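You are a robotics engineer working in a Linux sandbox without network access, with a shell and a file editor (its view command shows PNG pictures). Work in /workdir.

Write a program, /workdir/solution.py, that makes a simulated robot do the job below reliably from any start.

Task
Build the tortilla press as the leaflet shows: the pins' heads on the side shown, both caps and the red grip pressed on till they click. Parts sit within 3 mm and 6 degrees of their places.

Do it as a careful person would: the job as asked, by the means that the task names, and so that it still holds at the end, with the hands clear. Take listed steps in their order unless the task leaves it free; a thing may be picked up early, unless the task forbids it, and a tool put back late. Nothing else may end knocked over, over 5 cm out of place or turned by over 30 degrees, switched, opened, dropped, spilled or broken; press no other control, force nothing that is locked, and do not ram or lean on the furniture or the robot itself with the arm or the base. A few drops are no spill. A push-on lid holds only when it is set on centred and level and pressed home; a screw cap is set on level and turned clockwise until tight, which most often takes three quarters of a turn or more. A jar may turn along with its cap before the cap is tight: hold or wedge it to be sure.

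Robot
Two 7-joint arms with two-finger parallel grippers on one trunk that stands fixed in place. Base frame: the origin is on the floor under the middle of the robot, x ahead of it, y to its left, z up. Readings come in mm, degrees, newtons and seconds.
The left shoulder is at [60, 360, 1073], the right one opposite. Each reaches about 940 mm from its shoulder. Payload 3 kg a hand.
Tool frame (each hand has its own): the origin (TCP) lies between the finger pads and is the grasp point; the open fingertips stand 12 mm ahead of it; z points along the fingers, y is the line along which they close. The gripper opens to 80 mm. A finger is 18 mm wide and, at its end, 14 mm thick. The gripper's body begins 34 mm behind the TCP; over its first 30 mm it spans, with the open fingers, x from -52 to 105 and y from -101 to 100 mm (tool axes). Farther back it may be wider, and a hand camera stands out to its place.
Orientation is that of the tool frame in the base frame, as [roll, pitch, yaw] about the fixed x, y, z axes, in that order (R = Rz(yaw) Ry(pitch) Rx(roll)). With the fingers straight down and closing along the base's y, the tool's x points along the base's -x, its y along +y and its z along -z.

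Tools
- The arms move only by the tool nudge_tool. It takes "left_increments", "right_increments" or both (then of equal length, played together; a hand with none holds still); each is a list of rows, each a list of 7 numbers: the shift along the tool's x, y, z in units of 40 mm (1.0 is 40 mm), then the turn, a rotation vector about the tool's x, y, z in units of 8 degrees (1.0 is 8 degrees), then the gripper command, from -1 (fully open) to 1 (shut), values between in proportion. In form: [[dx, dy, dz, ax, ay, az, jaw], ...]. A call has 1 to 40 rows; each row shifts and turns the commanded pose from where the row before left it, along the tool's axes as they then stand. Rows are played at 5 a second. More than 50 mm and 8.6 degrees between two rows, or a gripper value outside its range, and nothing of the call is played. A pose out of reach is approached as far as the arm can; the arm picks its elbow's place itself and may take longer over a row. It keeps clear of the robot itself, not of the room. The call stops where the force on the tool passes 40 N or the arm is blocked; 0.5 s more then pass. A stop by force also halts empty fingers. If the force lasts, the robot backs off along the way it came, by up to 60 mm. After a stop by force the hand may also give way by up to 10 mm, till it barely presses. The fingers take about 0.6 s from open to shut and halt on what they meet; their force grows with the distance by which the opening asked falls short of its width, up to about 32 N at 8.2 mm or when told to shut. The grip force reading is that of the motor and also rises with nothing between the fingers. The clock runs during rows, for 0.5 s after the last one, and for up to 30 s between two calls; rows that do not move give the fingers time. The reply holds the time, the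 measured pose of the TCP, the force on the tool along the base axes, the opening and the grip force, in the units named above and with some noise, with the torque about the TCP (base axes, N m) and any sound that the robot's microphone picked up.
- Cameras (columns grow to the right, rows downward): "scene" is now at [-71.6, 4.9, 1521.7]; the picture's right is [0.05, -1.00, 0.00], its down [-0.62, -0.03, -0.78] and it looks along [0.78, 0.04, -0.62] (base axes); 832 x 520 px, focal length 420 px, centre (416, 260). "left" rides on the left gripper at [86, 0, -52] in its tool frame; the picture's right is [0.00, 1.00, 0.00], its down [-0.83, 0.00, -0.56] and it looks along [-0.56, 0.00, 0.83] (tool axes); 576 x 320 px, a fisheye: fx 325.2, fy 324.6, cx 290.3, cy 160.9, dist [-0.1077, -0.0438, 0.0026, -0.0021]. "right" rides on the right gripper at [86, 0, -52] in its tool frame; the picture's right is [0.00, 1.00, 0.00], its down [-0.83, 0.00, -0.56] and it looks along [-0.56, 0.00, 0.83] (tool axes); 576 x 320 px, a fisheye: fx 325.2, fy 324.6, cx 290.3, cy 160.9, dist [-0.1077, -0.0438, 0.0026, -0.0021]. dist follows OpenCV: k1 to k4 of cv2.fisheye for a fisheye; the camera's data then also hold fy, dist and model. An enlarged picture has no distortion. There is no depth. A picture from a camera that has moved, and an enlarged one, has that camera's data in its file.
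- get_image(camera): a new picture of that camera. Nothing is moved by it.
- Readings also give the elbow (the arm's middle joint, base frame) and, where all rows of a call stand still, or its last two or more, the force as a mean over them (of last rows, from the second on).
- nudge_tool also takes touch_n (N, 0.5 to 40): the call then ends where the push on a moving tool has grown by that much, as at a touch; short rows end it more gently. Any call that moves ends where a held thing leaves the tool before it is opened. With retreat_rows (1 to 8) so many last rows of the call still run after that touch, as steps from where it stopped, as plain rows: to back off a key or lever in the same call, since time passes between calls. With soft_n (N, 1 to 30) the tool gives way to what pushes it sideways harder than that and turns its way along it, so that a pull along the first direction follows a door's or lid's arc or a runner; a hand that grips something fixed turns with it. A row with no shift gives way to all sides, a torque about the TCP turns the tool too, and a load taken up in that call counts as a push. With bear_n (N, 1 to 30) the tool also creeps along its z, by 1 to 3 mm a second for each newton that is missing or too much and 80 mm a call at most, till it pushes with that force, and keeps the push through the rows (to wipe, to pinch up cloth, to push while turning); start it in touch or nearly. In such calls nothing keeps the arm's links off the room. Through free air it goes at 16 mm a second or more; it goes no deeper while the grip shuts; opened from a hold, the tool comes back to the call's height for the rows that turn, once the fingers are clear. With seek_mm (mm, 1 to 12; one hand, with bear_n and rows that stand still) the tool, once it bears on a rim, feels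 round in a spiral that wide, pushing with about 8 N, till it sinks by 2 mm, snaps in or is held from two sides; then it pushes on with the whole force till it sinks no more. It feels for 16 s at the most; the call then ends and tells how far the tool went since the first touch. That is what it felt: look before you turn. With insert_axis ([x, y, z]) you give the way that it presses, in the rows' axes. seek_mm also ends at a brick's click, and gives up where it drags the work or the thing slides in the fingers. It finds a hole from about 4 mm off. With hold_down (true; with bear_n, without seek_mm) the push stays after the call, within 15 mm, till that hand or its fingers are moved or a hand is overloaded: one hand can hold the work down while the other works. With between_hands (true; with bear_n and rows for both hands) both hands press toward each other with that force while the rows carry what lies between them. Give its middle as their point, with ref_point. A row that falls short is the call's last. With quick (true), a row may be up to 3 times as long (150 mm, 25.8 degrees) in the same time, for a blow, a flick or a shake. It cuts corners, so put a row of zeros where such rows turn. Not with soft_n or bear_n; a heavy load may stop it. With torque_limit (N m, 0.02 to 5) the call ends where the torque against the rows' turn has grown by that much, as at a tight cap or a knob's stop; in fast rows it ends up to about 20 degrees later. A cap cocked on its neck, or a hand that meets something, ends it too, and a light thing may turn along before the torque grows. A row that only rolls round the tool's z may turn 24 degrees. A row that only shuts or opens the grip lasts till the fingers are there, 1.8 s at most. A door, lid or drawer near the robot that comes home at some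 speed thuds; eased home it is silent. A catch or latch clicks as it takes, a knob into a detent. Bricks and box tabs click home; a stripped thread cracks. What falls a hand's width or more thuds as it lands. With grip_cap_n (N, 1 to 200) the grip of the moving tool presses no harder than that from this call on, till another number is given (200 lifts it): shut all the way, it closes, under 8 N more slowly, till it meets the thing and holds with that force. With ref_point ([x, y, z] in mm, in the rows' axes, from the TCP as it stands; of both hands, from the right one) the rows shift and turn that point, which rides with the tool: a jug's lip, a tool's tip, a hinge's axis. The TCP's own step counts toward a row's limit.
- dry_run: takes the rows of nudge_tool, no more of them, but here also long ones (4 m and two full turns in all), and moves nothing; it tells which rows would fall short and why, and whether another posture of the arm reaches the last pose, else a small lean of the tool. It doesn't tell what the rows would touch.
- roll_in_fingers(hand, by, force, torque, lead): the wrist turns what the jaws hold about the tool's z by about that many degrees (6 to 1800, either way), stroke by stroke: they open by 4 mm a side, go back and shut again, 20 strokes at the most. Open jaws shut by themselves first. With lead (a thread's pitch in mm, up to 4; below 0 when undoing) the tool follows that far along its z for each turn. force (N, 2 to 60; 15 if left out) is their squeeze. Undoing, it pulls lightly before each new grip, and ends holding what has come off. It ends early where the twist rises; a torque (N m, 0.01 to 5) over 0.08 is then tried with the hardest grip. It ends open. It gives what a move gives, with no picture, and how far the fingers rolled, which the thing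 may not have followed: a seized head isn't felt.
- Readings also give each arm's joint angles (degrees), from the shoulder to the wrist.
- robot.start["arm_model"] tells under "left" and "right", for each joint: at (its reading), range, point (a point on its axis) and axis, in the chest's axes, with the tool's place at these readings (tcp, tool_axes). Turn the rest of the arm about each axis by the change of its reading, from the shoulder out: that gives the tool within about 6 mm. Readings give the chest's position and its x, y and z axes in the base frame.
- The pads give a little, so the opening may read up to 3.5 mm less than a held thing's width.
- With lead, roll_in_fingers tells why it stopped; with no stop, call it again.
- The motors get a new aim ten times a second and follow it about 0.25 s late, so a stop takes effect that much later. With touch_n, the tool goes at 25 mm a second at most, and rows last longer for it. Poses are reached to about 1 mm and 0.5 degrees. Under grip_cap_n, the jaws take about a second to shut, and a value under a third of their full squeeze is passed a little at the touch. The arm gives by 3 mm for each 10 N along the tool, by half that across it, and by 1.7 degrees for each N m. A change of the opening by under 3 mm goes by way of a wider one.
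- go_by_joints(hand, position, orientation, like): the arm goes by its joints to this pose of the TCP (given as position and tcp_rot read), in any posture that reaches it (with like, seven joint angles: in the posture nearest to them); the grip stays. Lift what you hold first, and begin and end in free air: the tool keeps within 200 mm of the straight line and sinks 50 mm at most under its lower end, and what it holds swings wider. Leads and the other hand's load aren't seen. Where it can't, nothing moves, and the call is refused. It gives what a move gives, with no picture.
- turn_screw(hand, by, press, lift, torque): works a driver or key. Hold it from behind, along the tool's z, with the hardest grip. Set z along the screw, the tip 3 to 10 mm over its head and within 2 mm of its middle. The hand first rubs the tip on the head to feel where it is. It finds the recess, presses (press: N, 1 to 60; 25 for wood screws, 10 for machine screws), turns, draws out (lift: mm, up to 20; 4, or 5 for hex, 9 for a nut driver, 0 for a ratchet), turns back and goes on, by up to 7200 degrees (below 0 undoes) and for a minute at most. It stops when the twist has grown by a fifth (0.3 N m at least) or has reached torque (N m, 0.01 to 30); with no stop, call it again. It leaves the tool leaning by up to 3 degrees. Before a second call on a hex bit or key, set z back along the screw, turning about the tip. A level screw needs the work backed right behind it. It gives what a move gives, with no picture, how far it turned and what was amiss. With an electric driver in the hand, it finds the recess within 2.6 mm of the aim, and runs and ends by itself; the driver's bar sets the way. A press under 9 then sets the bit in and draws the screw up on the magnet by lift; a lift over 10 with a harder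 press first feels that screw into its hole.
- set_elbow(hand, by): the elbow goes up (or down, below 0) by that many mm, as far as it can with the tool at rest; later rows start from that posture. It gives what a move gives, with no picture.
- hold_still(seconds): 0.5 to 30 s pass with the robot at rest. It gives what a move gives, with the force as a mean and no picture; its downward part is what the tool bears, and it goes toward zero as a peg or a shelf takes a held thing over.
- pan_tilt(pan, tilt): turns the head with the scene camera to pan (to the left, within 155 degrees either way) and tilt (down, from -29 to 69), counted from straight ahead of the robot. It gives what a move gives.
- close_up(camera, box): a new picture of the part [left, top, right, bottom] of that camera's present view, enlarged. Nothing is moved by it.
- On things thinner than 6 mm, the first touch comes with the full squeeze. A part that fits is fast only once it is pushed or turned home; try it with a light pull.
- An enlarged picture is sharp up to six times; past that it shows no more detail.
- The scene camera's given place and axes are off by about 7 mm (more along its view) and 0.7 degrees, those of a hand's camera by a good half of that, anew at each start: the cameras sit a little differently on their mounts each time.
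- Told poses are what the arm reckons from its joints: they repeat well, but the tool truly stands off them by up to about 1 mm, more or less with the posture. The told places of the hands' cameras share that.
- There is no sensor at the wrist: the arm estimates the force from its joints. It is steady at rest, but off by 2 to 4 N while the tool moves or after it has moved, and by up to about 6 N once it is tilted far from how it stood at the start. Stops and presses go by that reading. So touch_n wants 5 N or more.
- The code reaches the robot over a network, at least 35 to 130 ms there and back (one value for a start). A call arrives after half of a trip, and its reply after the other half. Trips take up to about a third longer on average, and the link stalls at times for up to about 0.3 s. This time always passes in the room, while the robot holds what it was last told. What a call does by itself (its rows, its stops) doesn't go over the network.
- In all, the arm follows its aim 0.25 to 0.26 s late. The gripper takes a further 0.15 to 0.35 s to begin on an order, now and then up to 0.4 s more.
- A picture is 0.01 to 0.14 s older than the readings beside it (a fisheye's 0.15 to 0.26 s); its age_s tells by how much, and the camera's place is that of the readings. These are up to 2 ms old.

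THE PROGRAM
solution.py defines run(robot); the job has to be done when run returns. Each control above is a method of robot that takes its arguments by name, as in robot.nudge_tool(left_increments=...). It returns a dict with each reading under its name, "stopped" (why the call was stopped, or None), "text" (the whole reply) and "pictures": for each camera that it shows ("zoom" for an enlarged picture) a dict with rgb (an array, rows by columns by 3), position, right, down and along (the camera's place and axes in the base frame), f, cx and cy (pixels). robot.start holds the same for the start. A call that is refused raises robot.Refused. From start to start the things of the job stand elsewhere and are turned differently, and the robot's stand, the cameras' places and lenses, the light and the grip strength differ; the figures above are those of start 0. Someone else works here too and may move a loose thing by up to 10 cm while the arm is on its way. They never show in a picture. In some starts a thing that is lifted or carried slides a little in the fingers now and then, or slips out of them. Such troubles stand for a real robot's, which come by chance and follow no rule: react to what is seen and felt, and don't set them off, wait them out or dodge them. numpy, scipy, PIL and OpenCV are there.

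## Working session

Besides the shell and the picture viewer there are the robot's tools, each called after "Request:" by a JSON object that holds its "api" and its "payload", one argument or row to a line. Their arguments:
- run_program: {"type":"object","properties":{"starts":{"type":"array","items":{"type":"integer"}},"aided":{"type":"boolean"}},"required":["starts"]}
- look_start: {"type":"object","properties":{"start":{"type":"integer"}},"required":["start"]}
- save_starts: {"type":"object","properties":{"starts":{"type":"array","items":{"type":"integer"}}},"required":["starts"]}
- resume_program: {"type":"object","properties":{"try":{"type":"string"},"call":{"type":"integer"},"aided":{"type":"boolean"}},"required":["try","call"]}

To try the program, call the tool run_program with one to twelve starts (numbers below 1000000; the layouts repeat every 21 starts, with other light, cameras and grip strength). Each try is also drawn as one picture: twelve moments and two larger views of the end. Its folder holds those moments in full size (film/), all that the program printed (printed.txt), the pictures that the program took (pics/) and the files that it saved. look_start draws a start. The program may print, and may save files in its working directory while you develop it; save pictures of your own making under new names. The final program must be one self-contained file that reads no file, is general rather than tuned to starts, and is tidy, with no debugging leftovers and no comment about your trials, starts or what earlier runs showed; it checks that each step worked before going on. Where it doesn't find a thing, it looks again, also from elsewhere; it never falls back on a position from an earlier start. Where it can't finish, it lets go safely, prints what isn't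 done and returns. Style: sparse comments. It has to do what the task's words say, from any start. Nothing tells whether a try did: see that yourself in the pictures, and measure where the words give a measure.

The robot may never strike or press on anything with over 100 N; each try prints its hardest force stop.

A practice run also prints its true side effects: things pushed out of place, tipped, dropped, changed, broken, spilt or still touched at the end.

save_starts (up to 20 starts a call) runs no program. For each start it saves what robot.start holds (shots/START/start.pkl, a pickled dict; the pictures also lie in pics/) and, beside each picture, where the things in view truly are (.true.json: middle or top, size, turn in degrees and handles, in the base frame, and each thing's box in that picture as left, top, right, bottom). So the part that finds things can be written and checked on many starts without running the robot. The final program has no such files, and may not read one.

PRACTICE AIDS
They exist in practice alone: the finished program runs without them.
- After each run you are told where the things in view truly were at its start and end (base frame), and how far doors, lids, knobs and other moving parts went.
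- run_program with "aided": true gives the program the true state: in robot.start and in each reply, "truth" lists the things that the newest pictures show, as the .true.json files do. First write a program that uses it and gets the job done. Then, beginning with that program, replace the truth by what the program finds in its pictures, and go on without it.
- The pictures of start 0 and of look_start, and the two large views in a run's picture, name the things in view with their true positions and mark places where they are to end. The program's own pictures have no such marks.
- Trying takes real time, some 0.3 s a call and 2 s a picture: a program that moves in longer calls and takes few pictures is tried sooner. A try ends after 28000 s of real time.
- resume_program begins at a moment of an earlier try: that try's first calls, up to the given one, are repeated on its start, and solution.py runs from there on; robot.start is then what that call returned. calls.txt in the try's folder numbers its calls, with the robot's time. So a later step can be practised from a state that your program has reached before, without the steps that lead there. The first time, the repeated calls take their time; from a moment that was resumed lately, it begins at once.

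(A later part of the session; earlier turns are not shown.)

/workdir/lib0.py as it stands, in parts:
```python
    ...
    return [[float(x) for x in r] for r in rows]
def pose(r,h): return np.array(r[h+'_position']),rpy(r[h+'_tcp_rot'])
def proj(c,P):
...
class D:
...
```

View /workdir/pics/a.png

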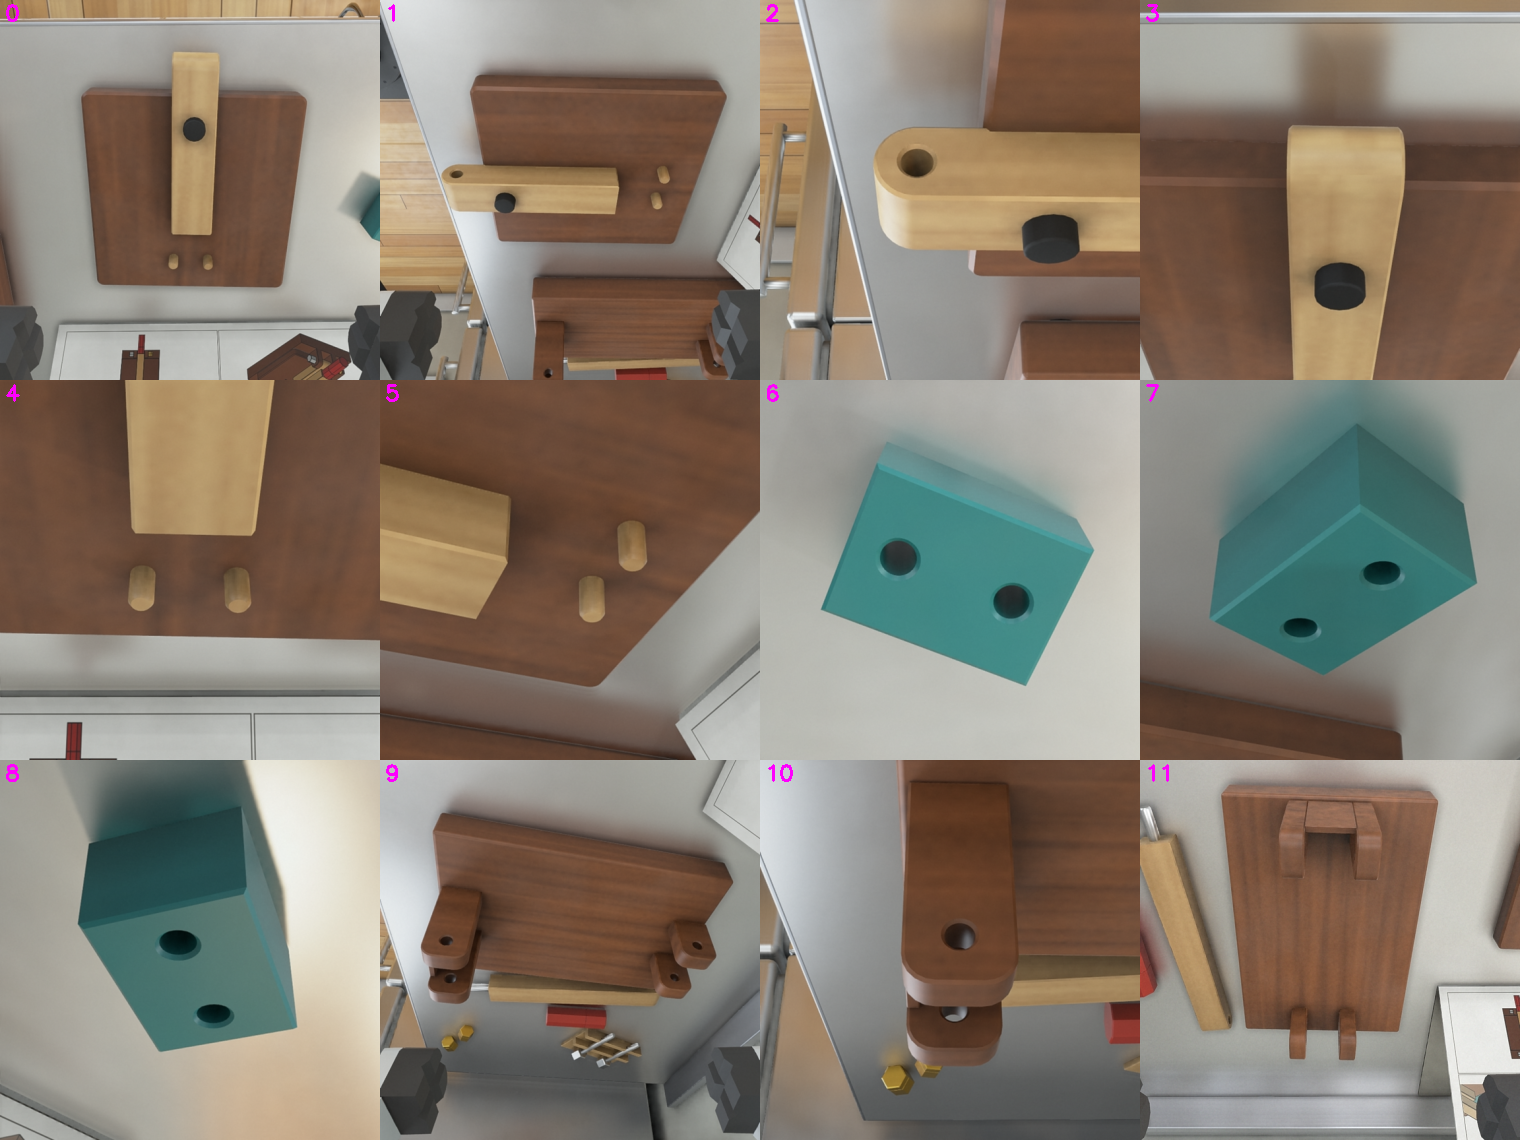

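View /workdir/pics/b.png

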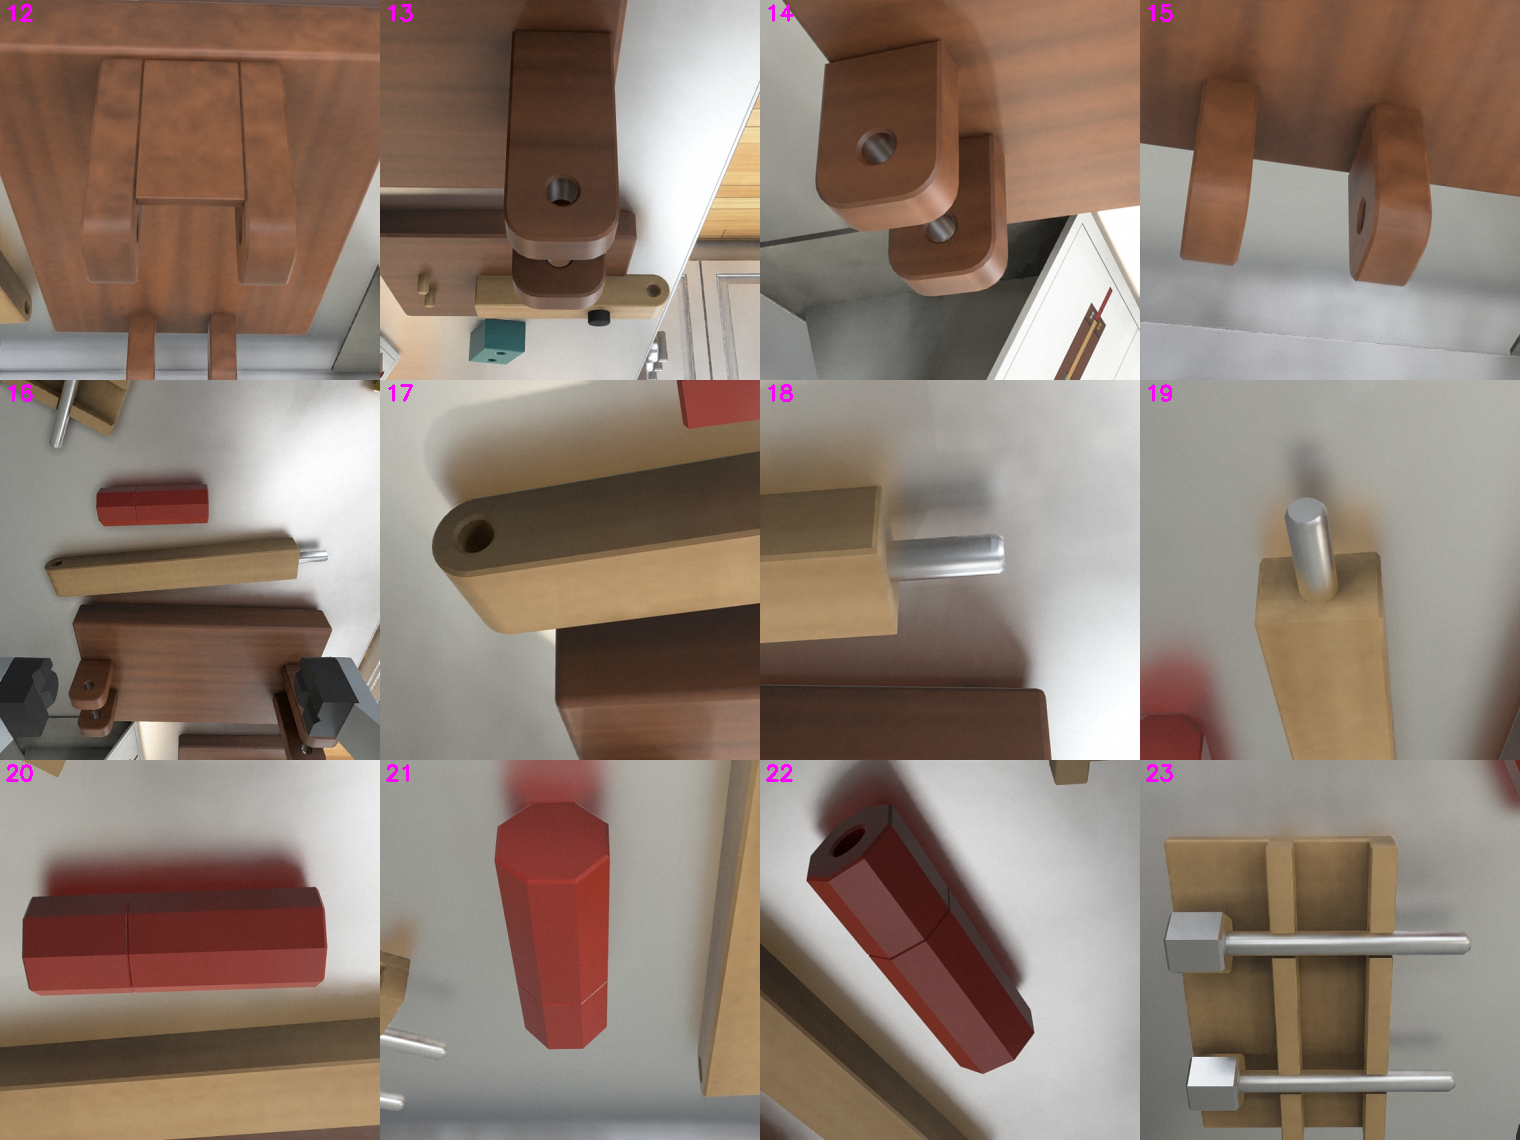

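View /workdir/pics/c.png

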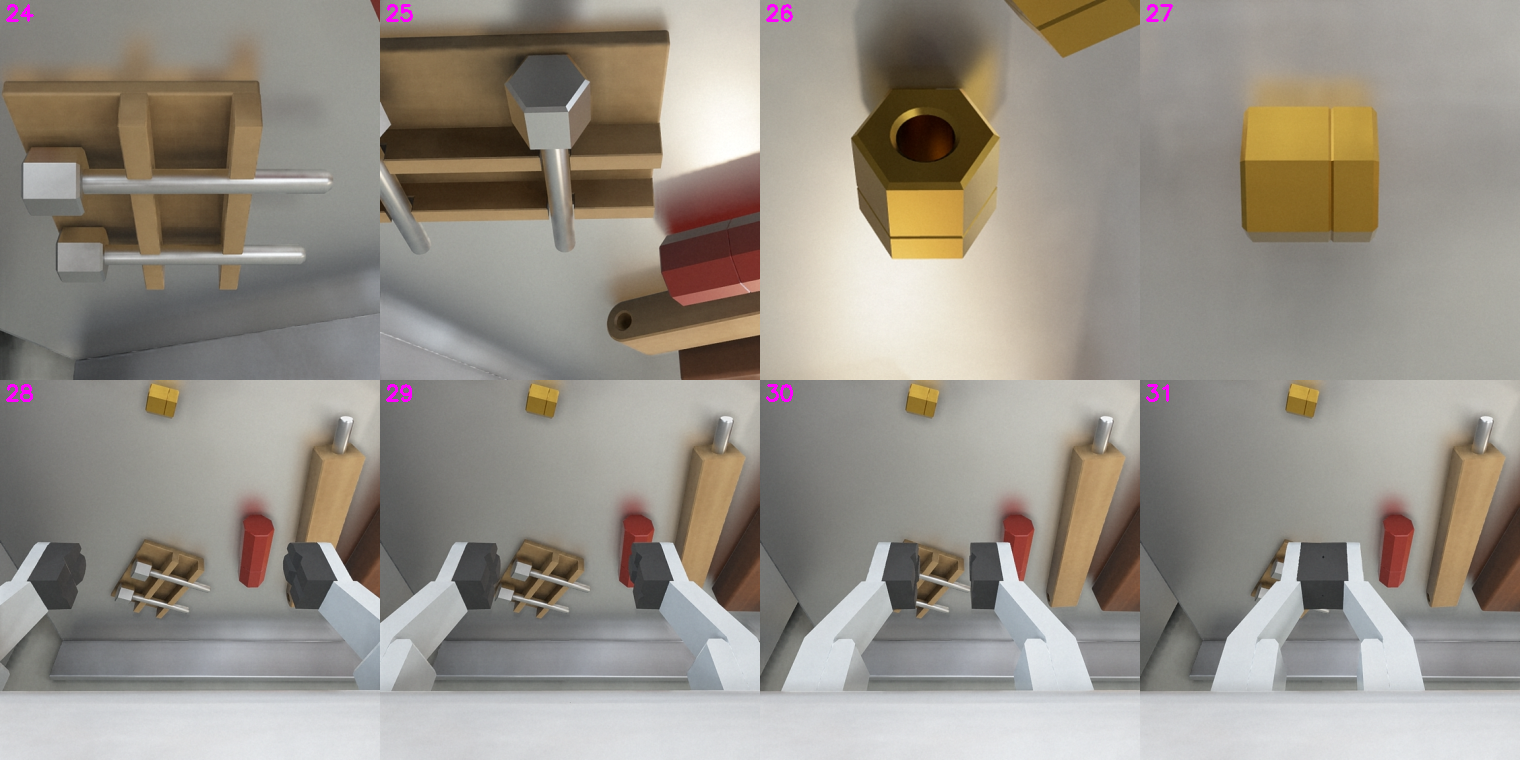

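```bash
mkdir -p /workdir/src; cd /workdir; cat > meas.py <<'E'
"""Offline: measure part dimensions from logged views (bundle with hand-eye offsets)."""
import numpy as np, cv2, pickle, sys
from scipy.spatial.transform import Rotation as Rot
def rot(v): return Rot.from_rotvec(v).as_matrix()
def frame(p=(0,0,0),R=np.eye(3)):
    T=np.eye(4); T[:3,:3]=R; T[:3,3]=p; return T
def twist(v): return frame(v[:3],rot(np.radians(v[3:])))
def apply(T,P): return P@T[:3,:3].T+T[:3,3]
def arc(cu,cv,r,a0,a1,n):
    a=np.radians(np.linspace(a0,a1,n)); return np.c_[cu+r*np.cos(a),cv+r*np.sin(a)]
def ngon(n,flat,cu=0,cv=0,ph=None):
    ph=180/n if ph is None else ph
    return arc(cu,cv,flat/2/np.cos(np.pi/n),ph,ph+360,n+1)[:-1]
def disc(d,cu=0,cv=0): return arc(cu,cv,d/2,0,360,33)[:-1]
def rect(u0,u1,v0,v1): return np.array([[u0,v0],[u1,v0],[u1,v1],[u0,v1]],float)
def rrect(u0,u1,v0,v1,r,n=4): return np.vstack([arc(u1-r,v0+r,r,-90,0,n),arc(u1-r,v1-r,r,0,90,n),arc(u0+r,v1-r,r,90,180,n),arc(u0+r,v0+r,r,180,270,n)])
def lift(uv,w,axis):
    o={'x':[2,0,1],'y':[0,2,1],'z':[0,1,2]}[axis]
    return np.c_[uv,np.full(len(uv),w)][:,o]
def prism(prof,w0,w1,axis,c0=0,c1=None):
    c1=c0 if c1 is None else c1
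    mid=(prof.min(0)+prof.max(0))/2; half=(prof.max(0)-prof.min(0))/2
    ins=lambda c: mid+(prof-mid)*(1-c/half)
    rings=([lift(ins(c0),w0,axis)] if c0 else [])+[lift(prof,w0+c0,axis),lift(prof,w1-c1,axis)]+([lift(ins(c1),w1,axis)] if c1 else [])
    V=np.array(rings); W=np.roll(V,-1,1); ctr=V.mean((0,1))
    N=np.cross(W[:-1]-V[:-1],V[1:]-V[:-1]); N/=np.linalg.norm(N,axis=-1,keepdims=True)
    N*=np.sign(((V[:-1]-ctr)*N).sum(-1))[...,None]
    e=lift(np.zeros((len(prof),2)),1,axis)[None]
    F=np.concatenate([-e,N,e])
    A=np.concatenate([V,V[:-1]]).reshape(-1,3); B=np.concatenate([W,V[1:]]).reshape(-1,3)
    N1=np.concatenate([F[:-1],N]).reshape(-1,3); N2=np.concatenate([F[1:],np.roll(N,1,1)]).reshape(-1,3)
    pn=np.vstack([N.reshape(-1,3),-e[0,0],e[0,0]]); pd=np.r_[(N*V[:-1]).sum(-1).ravel(),-w0,w1]
    return dict(A=A,B=B,N1=N1,N2=N2,crease=(N1*N2).sum(1)<0.87,pn=pn,pd=pd)
def ring(prof,w,axis,sgn):
    A=lift(prof,w,axis); n=lift(np.zeros((len(prof),2)),sgn,axis)
    return dict(A=A,B=np.roll(A,-1,0),N1=n,N2=n,crease=np.ones(len(A),bool))
def hole(d,c,cu,cv,w,axis,sgn): return [ring(disc(d+2*c,cu,cv),w,axis,sgn),ring(disc(d,cu,cv),w-sgn*c,axis,sgn)|{'deep':c}]
def lug(x0,x1,z0,z1,r): return np.vstack([[[x0,z0],[x1,z0]],arc(x1-r,z1-r,r,0,90,7),arc(x0+r,z1-r,r,90,180,7)])
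def m_base(p):
    s=[prism(rrect(-126,126,-85,85,p['rc']),0,p['h'],'z',p['c'])]
    for g in (1,-1):
        for k in 'lt':
            y0,y1=sorted([g*p[k+'g'],g*p[k+'o']])
            s.append(prism(lug(p[k+'x0'],p[k+'x1'],p['h']-3,p[k+'z'],p[k+'r']),y0,y1,'y',p['lc']))
            s+=hole(p['d'],p['hc'],p[k+'hx'],p[k+'hz'],y0,'y',-1)+hole(p['d'],p['hc'],p[k+'hx'],p[k+'hz'],y1,'y',1)
    s.append(prism(rect(p['wx0'],p['wx1'],p['h']-3,p['wz']),-p['tg'],p['tg'],'y'))
    return s
def m_plate(p):
    s=[prism(rrect(p['x0'],104,-85,85,p['rc']),0,p['h'],'z',p['c'])]
    r=(p['az']-p['h'])/2
    s.append(prism(np.vstack([[[p['ax'],p['h']],[p['ax'],p['az']]],arc(p['nose']+r,p['h']+r,r,90,270,13)]),-p['aw'],p['aw'],'y',p['ac']))
    s+=hole(p['d'],p['hc'],p['hx'],p['hz'],-p['aw'],'y',-1)+hole(p['d'],p['hc'],p['hx'],p['hz'],p['aw'],'y',1)
    s.append(prism(disc(p['bd'],p['bx']),p['az']-1,p['bz'],'z',0,p['bc']))
    for g in (1,-1): s.append(prism(disc(p['dd'],p['dx'],g*p['dy']),p['h']-1,p['dz'],'z',0,p['dc']))
    return s
def m_block(p):
    s=[prism(rect(-p['x'],p['x'],-p['y'],p['y']),0,p['h'],'z',p['c'])]
    for g in (1,-1): s+=hole(p['d'],p['hc'],0,g*p['dy'],p['h'],'z',1)
    return s
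def m_lever(p):
    r=p['h']/2
    s=[prism(np.vstack([[[p['x0'],2*r],[p['x0'],0]],arc(127-r,r,r,-90,90,13)]),-p['w'],p['w'],'y',p['c'])]
    s+=hole(p['d'],p['hc'],p['hx'],r,-p['w'],'y',-1)+hole(p['d'],p['hc'],p['hx'],r,p['w'],'y',1)
    s.append(prism(disc(p['sd'],0,p['sz']),p['tip'],p['x0']+1,'x',p['sc'],0))
    return s
def m_grip(p):
    o=ngon(8,p['f'],0,p['f']/2)
    return [prism(o,-p['l'],p['l'],'x',p['c'])]+hole(p['d'],p['hc'],0,p['f']/2,p['l'],'x',1)
def m_cap(p):
    o=ngon(6,p['f'],0,p['f']/2,0)
    return [prism(o,-p['l'],p['l'],'x',p['c'])]+hole(p['d'],p['hc'],0,p['f']/2,p['l'],'x',1)
def m_pin(p):
    return [prism(ngon(6,p['f'],0,p['z'],0),-48.5,p['hx'],'x',p['c']),prism(disc(p['d'],0,p['z']),p['hx']-1,p['tip'],'x',0,p['tc'])]
class Model:
    def __init__(s,fn,p,step):
        s.fn=fn; s.p=dict(p); E=s.edges(p); n=np.maximum(1,np.round(np.linalg.norm(E['B']-E['A'],axis=1)/step)).astype(int)
        s.i=np.repeat(np.arange(len(n)),n); s.t=np.concatenate([(np.arange(k)+.5)/k for k in n])[:,None]
    def edges(s,p):
        S=s.fn(p); E={k:np.concatenate([q[k] for q in S]) for k in ('A','B','N1','N2','crease')}
        E['deep']=np.concatenate([np.full(len(q['A']),q.get('deep',0.)) for q in S]); E['solids']=[q for q in S if 'pn' in q]; return E
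    def pts(s,p):
        E=s.edges(p); return E['A'][s.i]+(E['B']-E['A'])[s.i]*s.t
    def visible(s,c):
        E=s.edges(s.p); P=s.pts(s.p); v=c-P; v/=np.linalg.norm(v,axis=1,keepdims=True)
        a=(E['N1'][s.i]*v).sum(1); b=(E['N2'][s.i]*v).sum(1)
        sil=(a>0)!=(b>0); ok=sil|(E['crease'][s.i]&(a>.12)&(b>.12))
        deep=E['deep'][s.i]; ok&=(deep==0)|(a>0.72)
        O=P+v*(deep/np.maximum(a,.1))[:,None]
        idx=np.where(ok)[0]; idx=idx[~blocked(O[idx],v[idx],E['solids'])]
        idx=idx[P[idx,2]>1.5]
        return idx,(E['B']-E['A'])[s.i][idx],sil[idx]
def blocked(O,v,solids):
    hit=np.zeros(len(O),bool)
    for q in solids:
        den=v@q['pn'].T; num=q['pd']-.15-O@q['pn'].T; t=num/np.where(np.abs(den)<1e-9,1e-9,den)
        hit|=np.maximum(np.where(den<0,t,0).max(1),0)<np.where(den>=0,t,1e9).min(1)
    return hit
class Shot:
    def __init__(s,z,cam):
        s.rgb=z['rgb']; s.cam=cam; s.f=z['f']; s.c=np.array([z['cx'],z['cy']])-.5
        s.T=frame(z['position'],Rot.from_matrix(np.c_[z['right'],z['down'],z['along']]).as_matrix())
        s.img=cv2.GaussianBlur(np.log(s.rgb.astype(np.float32)+25),(0,0),0.9)
    def proj(s,C,P):
        X=(P-C[:3,3])@C[:3,:3]; return s.c+s.f*X[:,:2]/X[:,2:]
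    def peaks(s,u,n,r,K=5):
        k=np.arange(-r-2,r+3); t=n[:,::-1]*[1,-1]; pr=0
        for o in (-2,-1,0,1,2):
            g=(u[:,None]+k[None,:,None]*n[:,None]+o*t[:,None]).astype(np.float32)
            pr=pr+cv2.remap(s.img,g[...,0],g[...,1],cv2.INTER_LINEAR,borderMode=cv2.BORDER_REPLICATE)/5
        G=np.linalg.norm(pr[:,2:]-pr[:,:-2],axis=-1); a,b,c=G[:,:-2],G[:,1:-1],G[:,2:]
        S=np.where((b>a)&(b>=c),b,0); off=k[2:-2]+.5*(a-c)/np.minimum(a-2*b+c,-1e-6)
        o=np.argsort(-S,1)[:,:K]; return np.take_along_axis(off,o,1),np.take_along_axis(S,o,1)
def solve(objs,shots,cal,use,free,reach,sig_view=0.4,iters=3):
    """objs: name -> dict(model,T); use: list of (shot index, name); free: name -> dims"""
    for rmm in reach:
        obs=[]
        for si,name in use:
            sh=shots[si]; o=objs[name]; C=sh.T@cal[sh.cam]@sh.dT; Cl=np.linalg.inv(o['T'])@C
            idx,tan,sil=o['m'].visible(Cl[:3,3]); P=o['m'].pts(o['m'].p)[idx]
            u=sh.proj(Cl,P); t=sh.proj(Cl,P+tan*1e-3)-u; t/=np.linalg.norm(t,axis=1,keepdims=True); n=t[:,::-1]*[1,-1]
            k=(u>4).all(1)&(u<np.array(sh.rgb.shape[1::-1])-5).all(1); idx,u,n,sil,P=idx[k],u[k],n[k],sil[k],P[k]
            px=sh.f/np.median(np.linalg.norm(P-Cl[:3,3],axis=1)); r=int(max(3,rmm*px*2))
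            off,S=sh.peaks(u,n,r); obs.append((si,name,idx,u,n,off,S,sil,px))
        var=[]
        for name in {n for _,n in use}:
            var+=[('T',name,k,30.) for k in (0,1,5)]+[('p',name,k,5.) for k in free.get(name,[])]
        for c in {shots[i].cam for i,_ in use}: var+=[('c',c,k,(4,.4)[k//3]) for k in range(6)]
        for i in {i for i,_ in use}: var+=[('v',i,k,(sig_view,sig_view/10)[k//3]) for k in range(6)]
        def resid(ob,d=None):
            si,name,idx,u,n=ob[:5]; sh=shots[si]; o=objs[name]; T=o['T']; K=cal[sh.cam]; D=sh.dT; P=o['P']
            if d:
                e=np.zeros(6)
                if d[0]!='p': e[d[2]]=.01
                if d[0]=='T': T=T@twist(e)
                if d[0]=='c': K=K@twist(e)
                if d[0]=='v': D=D@twist(e)
                if d[0]=='p': P=o['dP'][d[2]]
            return ((sh.proj(np.linalg.inv(T)@sh.T@K@D,P[idx])-u)*n).sum(1)
        for it in range(iters):
            for name in {n for _,n in use}:
                o=objs[name]; m=o['m']; o['P']=m.pts(m.p); o['dP']={k:m.pts(m.p|{k:m.p[k]+.01}) for k in free.get(name,[])}
            H=np.zeros((len(var),)*2); g=np.zeros(len(var)); stat=[]
            for ob in obs:
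                si,name,idx,u,n,off,S,sil,px=ob; r0=resid(ob); sg=max(.8,rmm*px*(1-.2*it))
                J=np.zeros((len(idx),len(var)))
                for j,d in enumerate(var):
                    if (d[0] in 'Tp' and d[1]==name) or (d[0]=='c' and d[1]==shots[si].cam) or (d[0]=='v' and d[1]==si): J[:,j]=(resid(ob,d)-r0)/.01
                e=off-r0[:,None]; sc=np.clip(S/.25,0,1)*(S>.03)*np.exp(-.5*(e/sg)**2); b=sc.argmax(1); ar=np.arange(len(b))
                w=sc[ar,b]/sg**2*np.where(sil,1,.5)*.3; H+=J.T@(J*w[:,None]); g+=J.T@(w*e[ar,b]); stat.append(np.mean((np.abs(e[ar,b])<1)&(sc[ar,b]>0)))
            for j,d in enumerate(var):
                H[j,j]+=1/d[3]**2
                if d[0] in 'cv':
                    M=cal[d[1]] if d[0]=='c' else shots[d[1]].dT
                    g[j]-=np.r_[M[:3,3],Rot.from_matrix(M[:3,:3]).as_rotvec(degrees=True)][d[2]]/d[3]**2
            x=np.linalg.solve(H,g)
            for v,d in zip(x,var):
                e=np.zeros(6)
                if d[0]!='p': e[d[2]]=v
                if d[0]=='T': objs[d[1]]['T']=objs[d[1]]['T']@twist(e)
                if d[0]=='c': cal[d[1]]=cal[d[1]]@twist(e)
                if d[0]=='v': shots[d[1]].dT=shots[d[1]].dT@twist(e)
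                if d[0]=='p': objs[d[1]]['m'].p[d[2]]+=v
    return stat
def draw(sh,cal,objs,names,k=1):
    im=cv2.resize(sh.rgb,None,fx=k,fy=k,interpolation=cv2.INTER_CUBIC)
    for name in names:
        o=objs[name]; Cl=np.linalg.inv(o['T'])@sh.T@cal[sh.cam]@sh.dT
        idx,_,sil=o['m'].visible(Cl[:3,3]); u=(sh.proj(Cl,o['m'].pts(o['m'].p)[idx])+.5)*k-.5
        for q,s in zip(u,sil):
            if abs(q).max()<5000: cv2.circle(im,tuple(np.round(q*8).astype(int)),8,(0,255,0) if s else (0,160,255),-1,cv2.LINE_AA,3)
    return im
def sheet(ims,name,cols=3):
    ims=list(ims)
    while len(ims)%cols: ims.append(ims[0]*0)
    cv2.imwrite(name,np.vstack([np.hstack(ims[k:k+cols]) for k in range(0,len(ims),cols)])[...,::-1])
def v6(M): return np.round(np.r_[M[:3,3],Rot.from_matrix(M[:3,:3]).as_rotvec(degrees=True)],2)
def flat(x,y,a,z=915): return twist(np.array([x,y,z,0,0,a],float))
E
cat > m1.py <<'E'
from meas import *
L=pickle.load(open('runs/006_start0/log.pkl','rb'))+pickle.load(open('runs/005_start0/log.pkl','rb'))
shots=[Shot(l['zoom'],l['hand']) for l in L]
for s in shots: s.dT=np.eye(4)
cal={'left':np.eye(4),'right':np.eye(4)}
objs={
'base':dict(m=Model(m_base,dict(rc=3,h=24,c=1.5,lg=17,lo=31,lx0=-126,lx1=-90,lz=70,lr=12,lhx=-108,lhz=52,tg=17,to=35,tx0=90,tx1=126,tz=110,tr=12,thx=108,thz=92,lc=1.2,d=9,hc=1,wx0=119,wx1=126,wz=80),2.5),T=flat(703,-32,178)),
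'plate':dict(m=Model(m_plate,dict(x0=-66,rc=4,h=16,c=1.5,az=40,ax=45,nose=-104,aw=16,ac=1,d=9,hc=1,hx=-92,hz=28,bd=16,bx=-50,bz=50,bc=1,dd=8,dx=75,dy=15,dz=30,dc=1),2.5),T=flat(627,227,-2)),
'block':dict(m=Model(m_block,dict(x=20,y=28,h=30,c=1,d=9,hc=1,dy=15),1.5),T=flat(666,412,157)),
'lever':dict(m=Model(m_lever,dict(h=22,x0=-100,w=16,c=1,d=9,hc=1,hx=116,sd=10,sz=11,tip=-127,sc=1),2),T=flat(718,-171,6)),
'grip':dict(m=Model(m_grip,dict(f=28,l=42.5,c=1,d=11,hc=1),1.5),T=flat(742,-232,2)),
'cap':dict(m=Model(m_cap,dict(f=19,l=10,c=.8,d=8.5,hc=.8),1),T=flat(580,-319,-106)),
'pin':dict(m=Model(m_pin,dict(f=19,z=14.5,hx=-30,c=.8,d=8,tip=48.5,tc=1),1.5),T=flat(788,-319,62)),
}
use=[(6,'block'),(7,'block'),(8,'block'),(20,'grip'),(21,'grip'),(22,'grip'),(26,'cap'),(27,'cap'),(38,'cap'),(39,'cap')]
print(np.round(solve(objs,shots,cal,use,{},[5,4,3,2,1,.5]),2)); print({k:v6(c) for k,c in cal.items()})
pickle.dump((objs,cal,[s.dT for s in shots]),open('m1.pkl','wb'))
sheet([cv2.resize(draw(shots[i],cal,objs,[n]),(400,400),interpolation=cv2.INTER_AREA) for i,n in [(1,'plate'),(2,'plate'),(5,'plate'),(7,'block'),(9,'base'),(12,'base'),(13,'base'),(14,'base'),(17,'lever'),(18,'lever'),(22,'grip'),(23,'pin')]],'pics/a.png',4)
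E
python3 m1.py
```

```text
[0.84 0.96 0.87 0.89 0.92 0.95 0.72 0.91 0.89 0.93]
{'left': array([-1.86,  2.2 , -5.17, -0.28,  0.06,  0.14]), 'right': array([ 3.46,  3.04, -0.32,  0.05,  0.11, -0.01])}
```

View /workdir/pics/a.png

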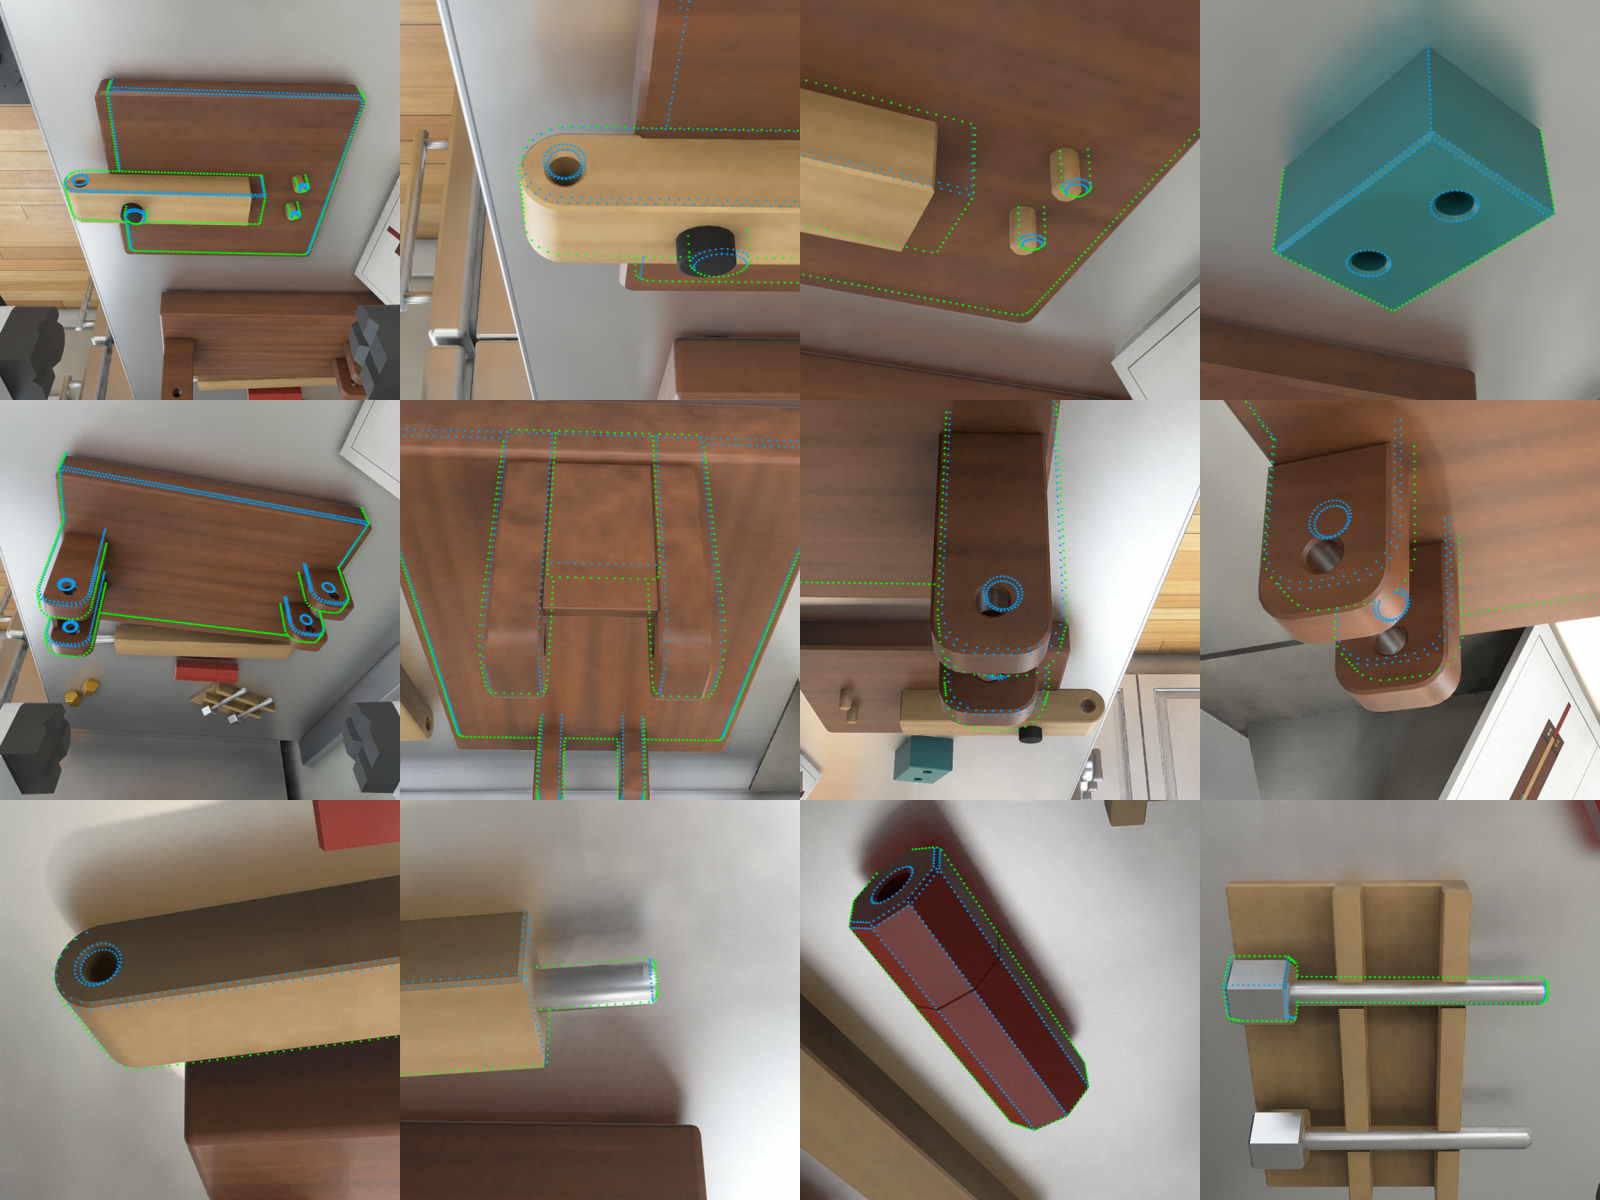

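```bash
cd /workdir; cat > m2.py <<'E'
from meas import *
L=pickle.load(open('runs/006_start0/log.pkl','rb'))+pickle.load(open('runs/005_start0/log.pkl','rb'))
shots=[Shot(l['zoom'],l['hand']) for l in L]
objs,cal,dT=pickle.load(open('m1.pkl','rb'))
for s,d in zip(shots,dT): s.dT=d
objs['base']['m'].p.update(h=30,lz=78,lhz=60,lx1=-92,lhx=-109,tx0=88,tx1=124,thx=106,thz=93,wx0=118,wx1=124,wz=88,to=33)
objs['plate']['m'].p.update(x0=-76,h=18,az=42,ax=36,hz=30,bx=-52,dx=72,dz=32)
use=[(6,'block'),(7,'block'),(8,'block'),(20,'grip'),(21,'grip'),(22,'grip'),(26,'cap'),(27,'cap'),(38,'cap'),(39,'cap')]
use+=[(i,'plate') for i in range(6)]+[(i,'base') for i in (9,10,11,12,13,14,15,34,35)]+[(i,'lever') for i in (16,17,18,19)]+[(i,'pin') for i in (23,24,25,36,37)]
f1={'base':'h lg lo lx0 lx1 lz lhx lhz tg to tx0 tx1 tz thx thz wz'.split(),'plate':'x0 h az ax aw hx hz bx bz dx dy dz'.split(),'lever':['x0'],'pin':['hx','z']}
print(np.round(solve(objs,shots,cal,use,f1,[3,2,1.5,1,.7]),2)); print({k:v6(c) for k,c in cal.items()})
f2={k:[q for q in o['m'].p if q not in ()] for k,o in objs.items()}
print(np.round(solve(objs,shots,cal,use,f2,[.7,.5,.4,.3,.25,.2]),2)); print({k:v6(c) for k,c in cal.items()})
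for k,o in objs.items(): print(k,v6(o['T']),{a:round(float(b),2) for a,b in o['m'].p.items()})
print(np.array([v6(shots[i].dT) for i,_ in use]).std(0))
pickle.dump((objs,cal,[s.dT for s in shots]),open('m2.pkl','wb'))
sheet([cv2.resize(draw(shots[i],cal,objs,[n]),(400,400),interpolation=cv2.INTER_AREA) for i,n in [(1,'plate'),(2,'plate'),(5,'plate'),(26,'cap'),(9,'base'),(12,'base'),(13,'base'),(14,'base'),(17,'lever'),(18,'lever'),(22,'grip'),(23,'pin')]],'pics/a.png',4)
E
time python3 m2.py
```

```text
[0.84 0.96 0.87 0.88 0.87 0.93 0.67 0.86 0.88 0.91 0.67 0.71 0.49 0.54
 0.7  0.82 0.76 0.65 0.67 0.67 0.66 0.6  0.76 0.68 0.73 0.75 0.85 0.79
 0.65 0.79 0.72 0.77 0.79 0.7 ]
{'left': array([-1.5 ,  2.4 , -5.23, -0.17, -0.04,  0.28]), 'right': array([ 3.18,  2.65, -0.71, -0.03,  0.19, -0.03])}
[0.84 0.96 0.87 0.91 0.96 0.98 0.93 0.92 0.88 0.94 0.82 0.81 0.77 0.9
 0.82 0.75 0.77 0.83 0.69 0.78 0.91 0.84 0.89 0.77 0.89 0.76 0.93 0.82
 0.75 0.88 0.78 0.88 0.8  0.76]
{'left': array([-1.42,  2.84, -5.68, -0.2 , -0.03,  0.26]), 'right': array([ 3.23,  3.1 , -1.66,  0.01,  0.17,  0.01])}
base [702.93 -32.08 915.     0.     0.   178.28] {'rc': 2.25, 'h': 33.25, 'c': 1.78, 'lg': 17.09, 'lo': 33.18, 'lx0': -126.26, 'lx1': -92.21, 'lz': 79.36, 'lr': 10.0, 'lhx': -109.32, 'lhz': 63.24, 'tg': 16.98, 'to': 33.19, 'tx0': 88.11, 'tx1': 122.15, 'tz': 110.6, 'tr': 9.84, 'thx': 105.11, 'thz': 94.59, 'lc': 0.98, 'd': 9.18, 'hc': 1.03, 'wx0': 117.67, 'wx1': 122.99, 'wz': 91.74}
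plate [627.08 227.23 915.     0.     0.    -1.53] {'x0': -72.86, 'rc': 5.85, 'h': 20.4, 'c': 2.03, 'az': 41.63, 'ax': 35.1, 'nose': -103.43, 'aw': 16.12, 'ac': 0.03, 'd': 9.11, 'hc': 1.03, 'hx': -91.4, 'hz': 30.48, 'bd': 15.83, 'bx': -53.37, 'bz': 49.89, 'bc': 0.01, 'dd': 8.07, 'dx': 71.74, 'dy': 15.06, 'dz': 32.15, 'dc': 0.05}
block [666.57 411.78 915.     0.     0.   157.33] {'x': 20.01, 'y': 28.01, 'h': 30.46, 'c': 1.03, 'd': 8.91, 'hc': 1.02, 'dy': 15.0}
lever [ 718.02 -170.7   915.      0.      0.      5.82] {'h': 22.28, 'x0': -99.28, 'w': 16.08, 'c': 0.97, 'd': 9.11, 'hc': 1.03, 'hx': 115.9, 'sd': 9.74, 'sz': 11.16, 'tip': -127.4, 'sc': 0.87}
grip [ 742.39 -231.58  915.      0.      0.      2.1 ] {'f': 28.15, 'l': 42.71, 'c': 0.82, 'd': 10.9, 'hc': 0.8}
cap [ 580.13 -318.64  915.     -0.     -0.   -104.7 ] {'f': 19.13, 'l': 10.07, 'c': 0.83, 'd': 8.84, 'hc': 0.84}
pin [ 788.51 -319.1   915.      0.      0.     62.43] {'f': 19.14, 'z': 14.92, 'hx': -30.29, 'c': 1.05, 'd': 8.05, 'tip': 48.19, 'tc': 1.14}
[0.13922052 0.23608983 0.18453533 0.0092308  0.00766965 0.00838106]
real	0m8.248s
user	0m13.586s
sys	0m0.288s
```

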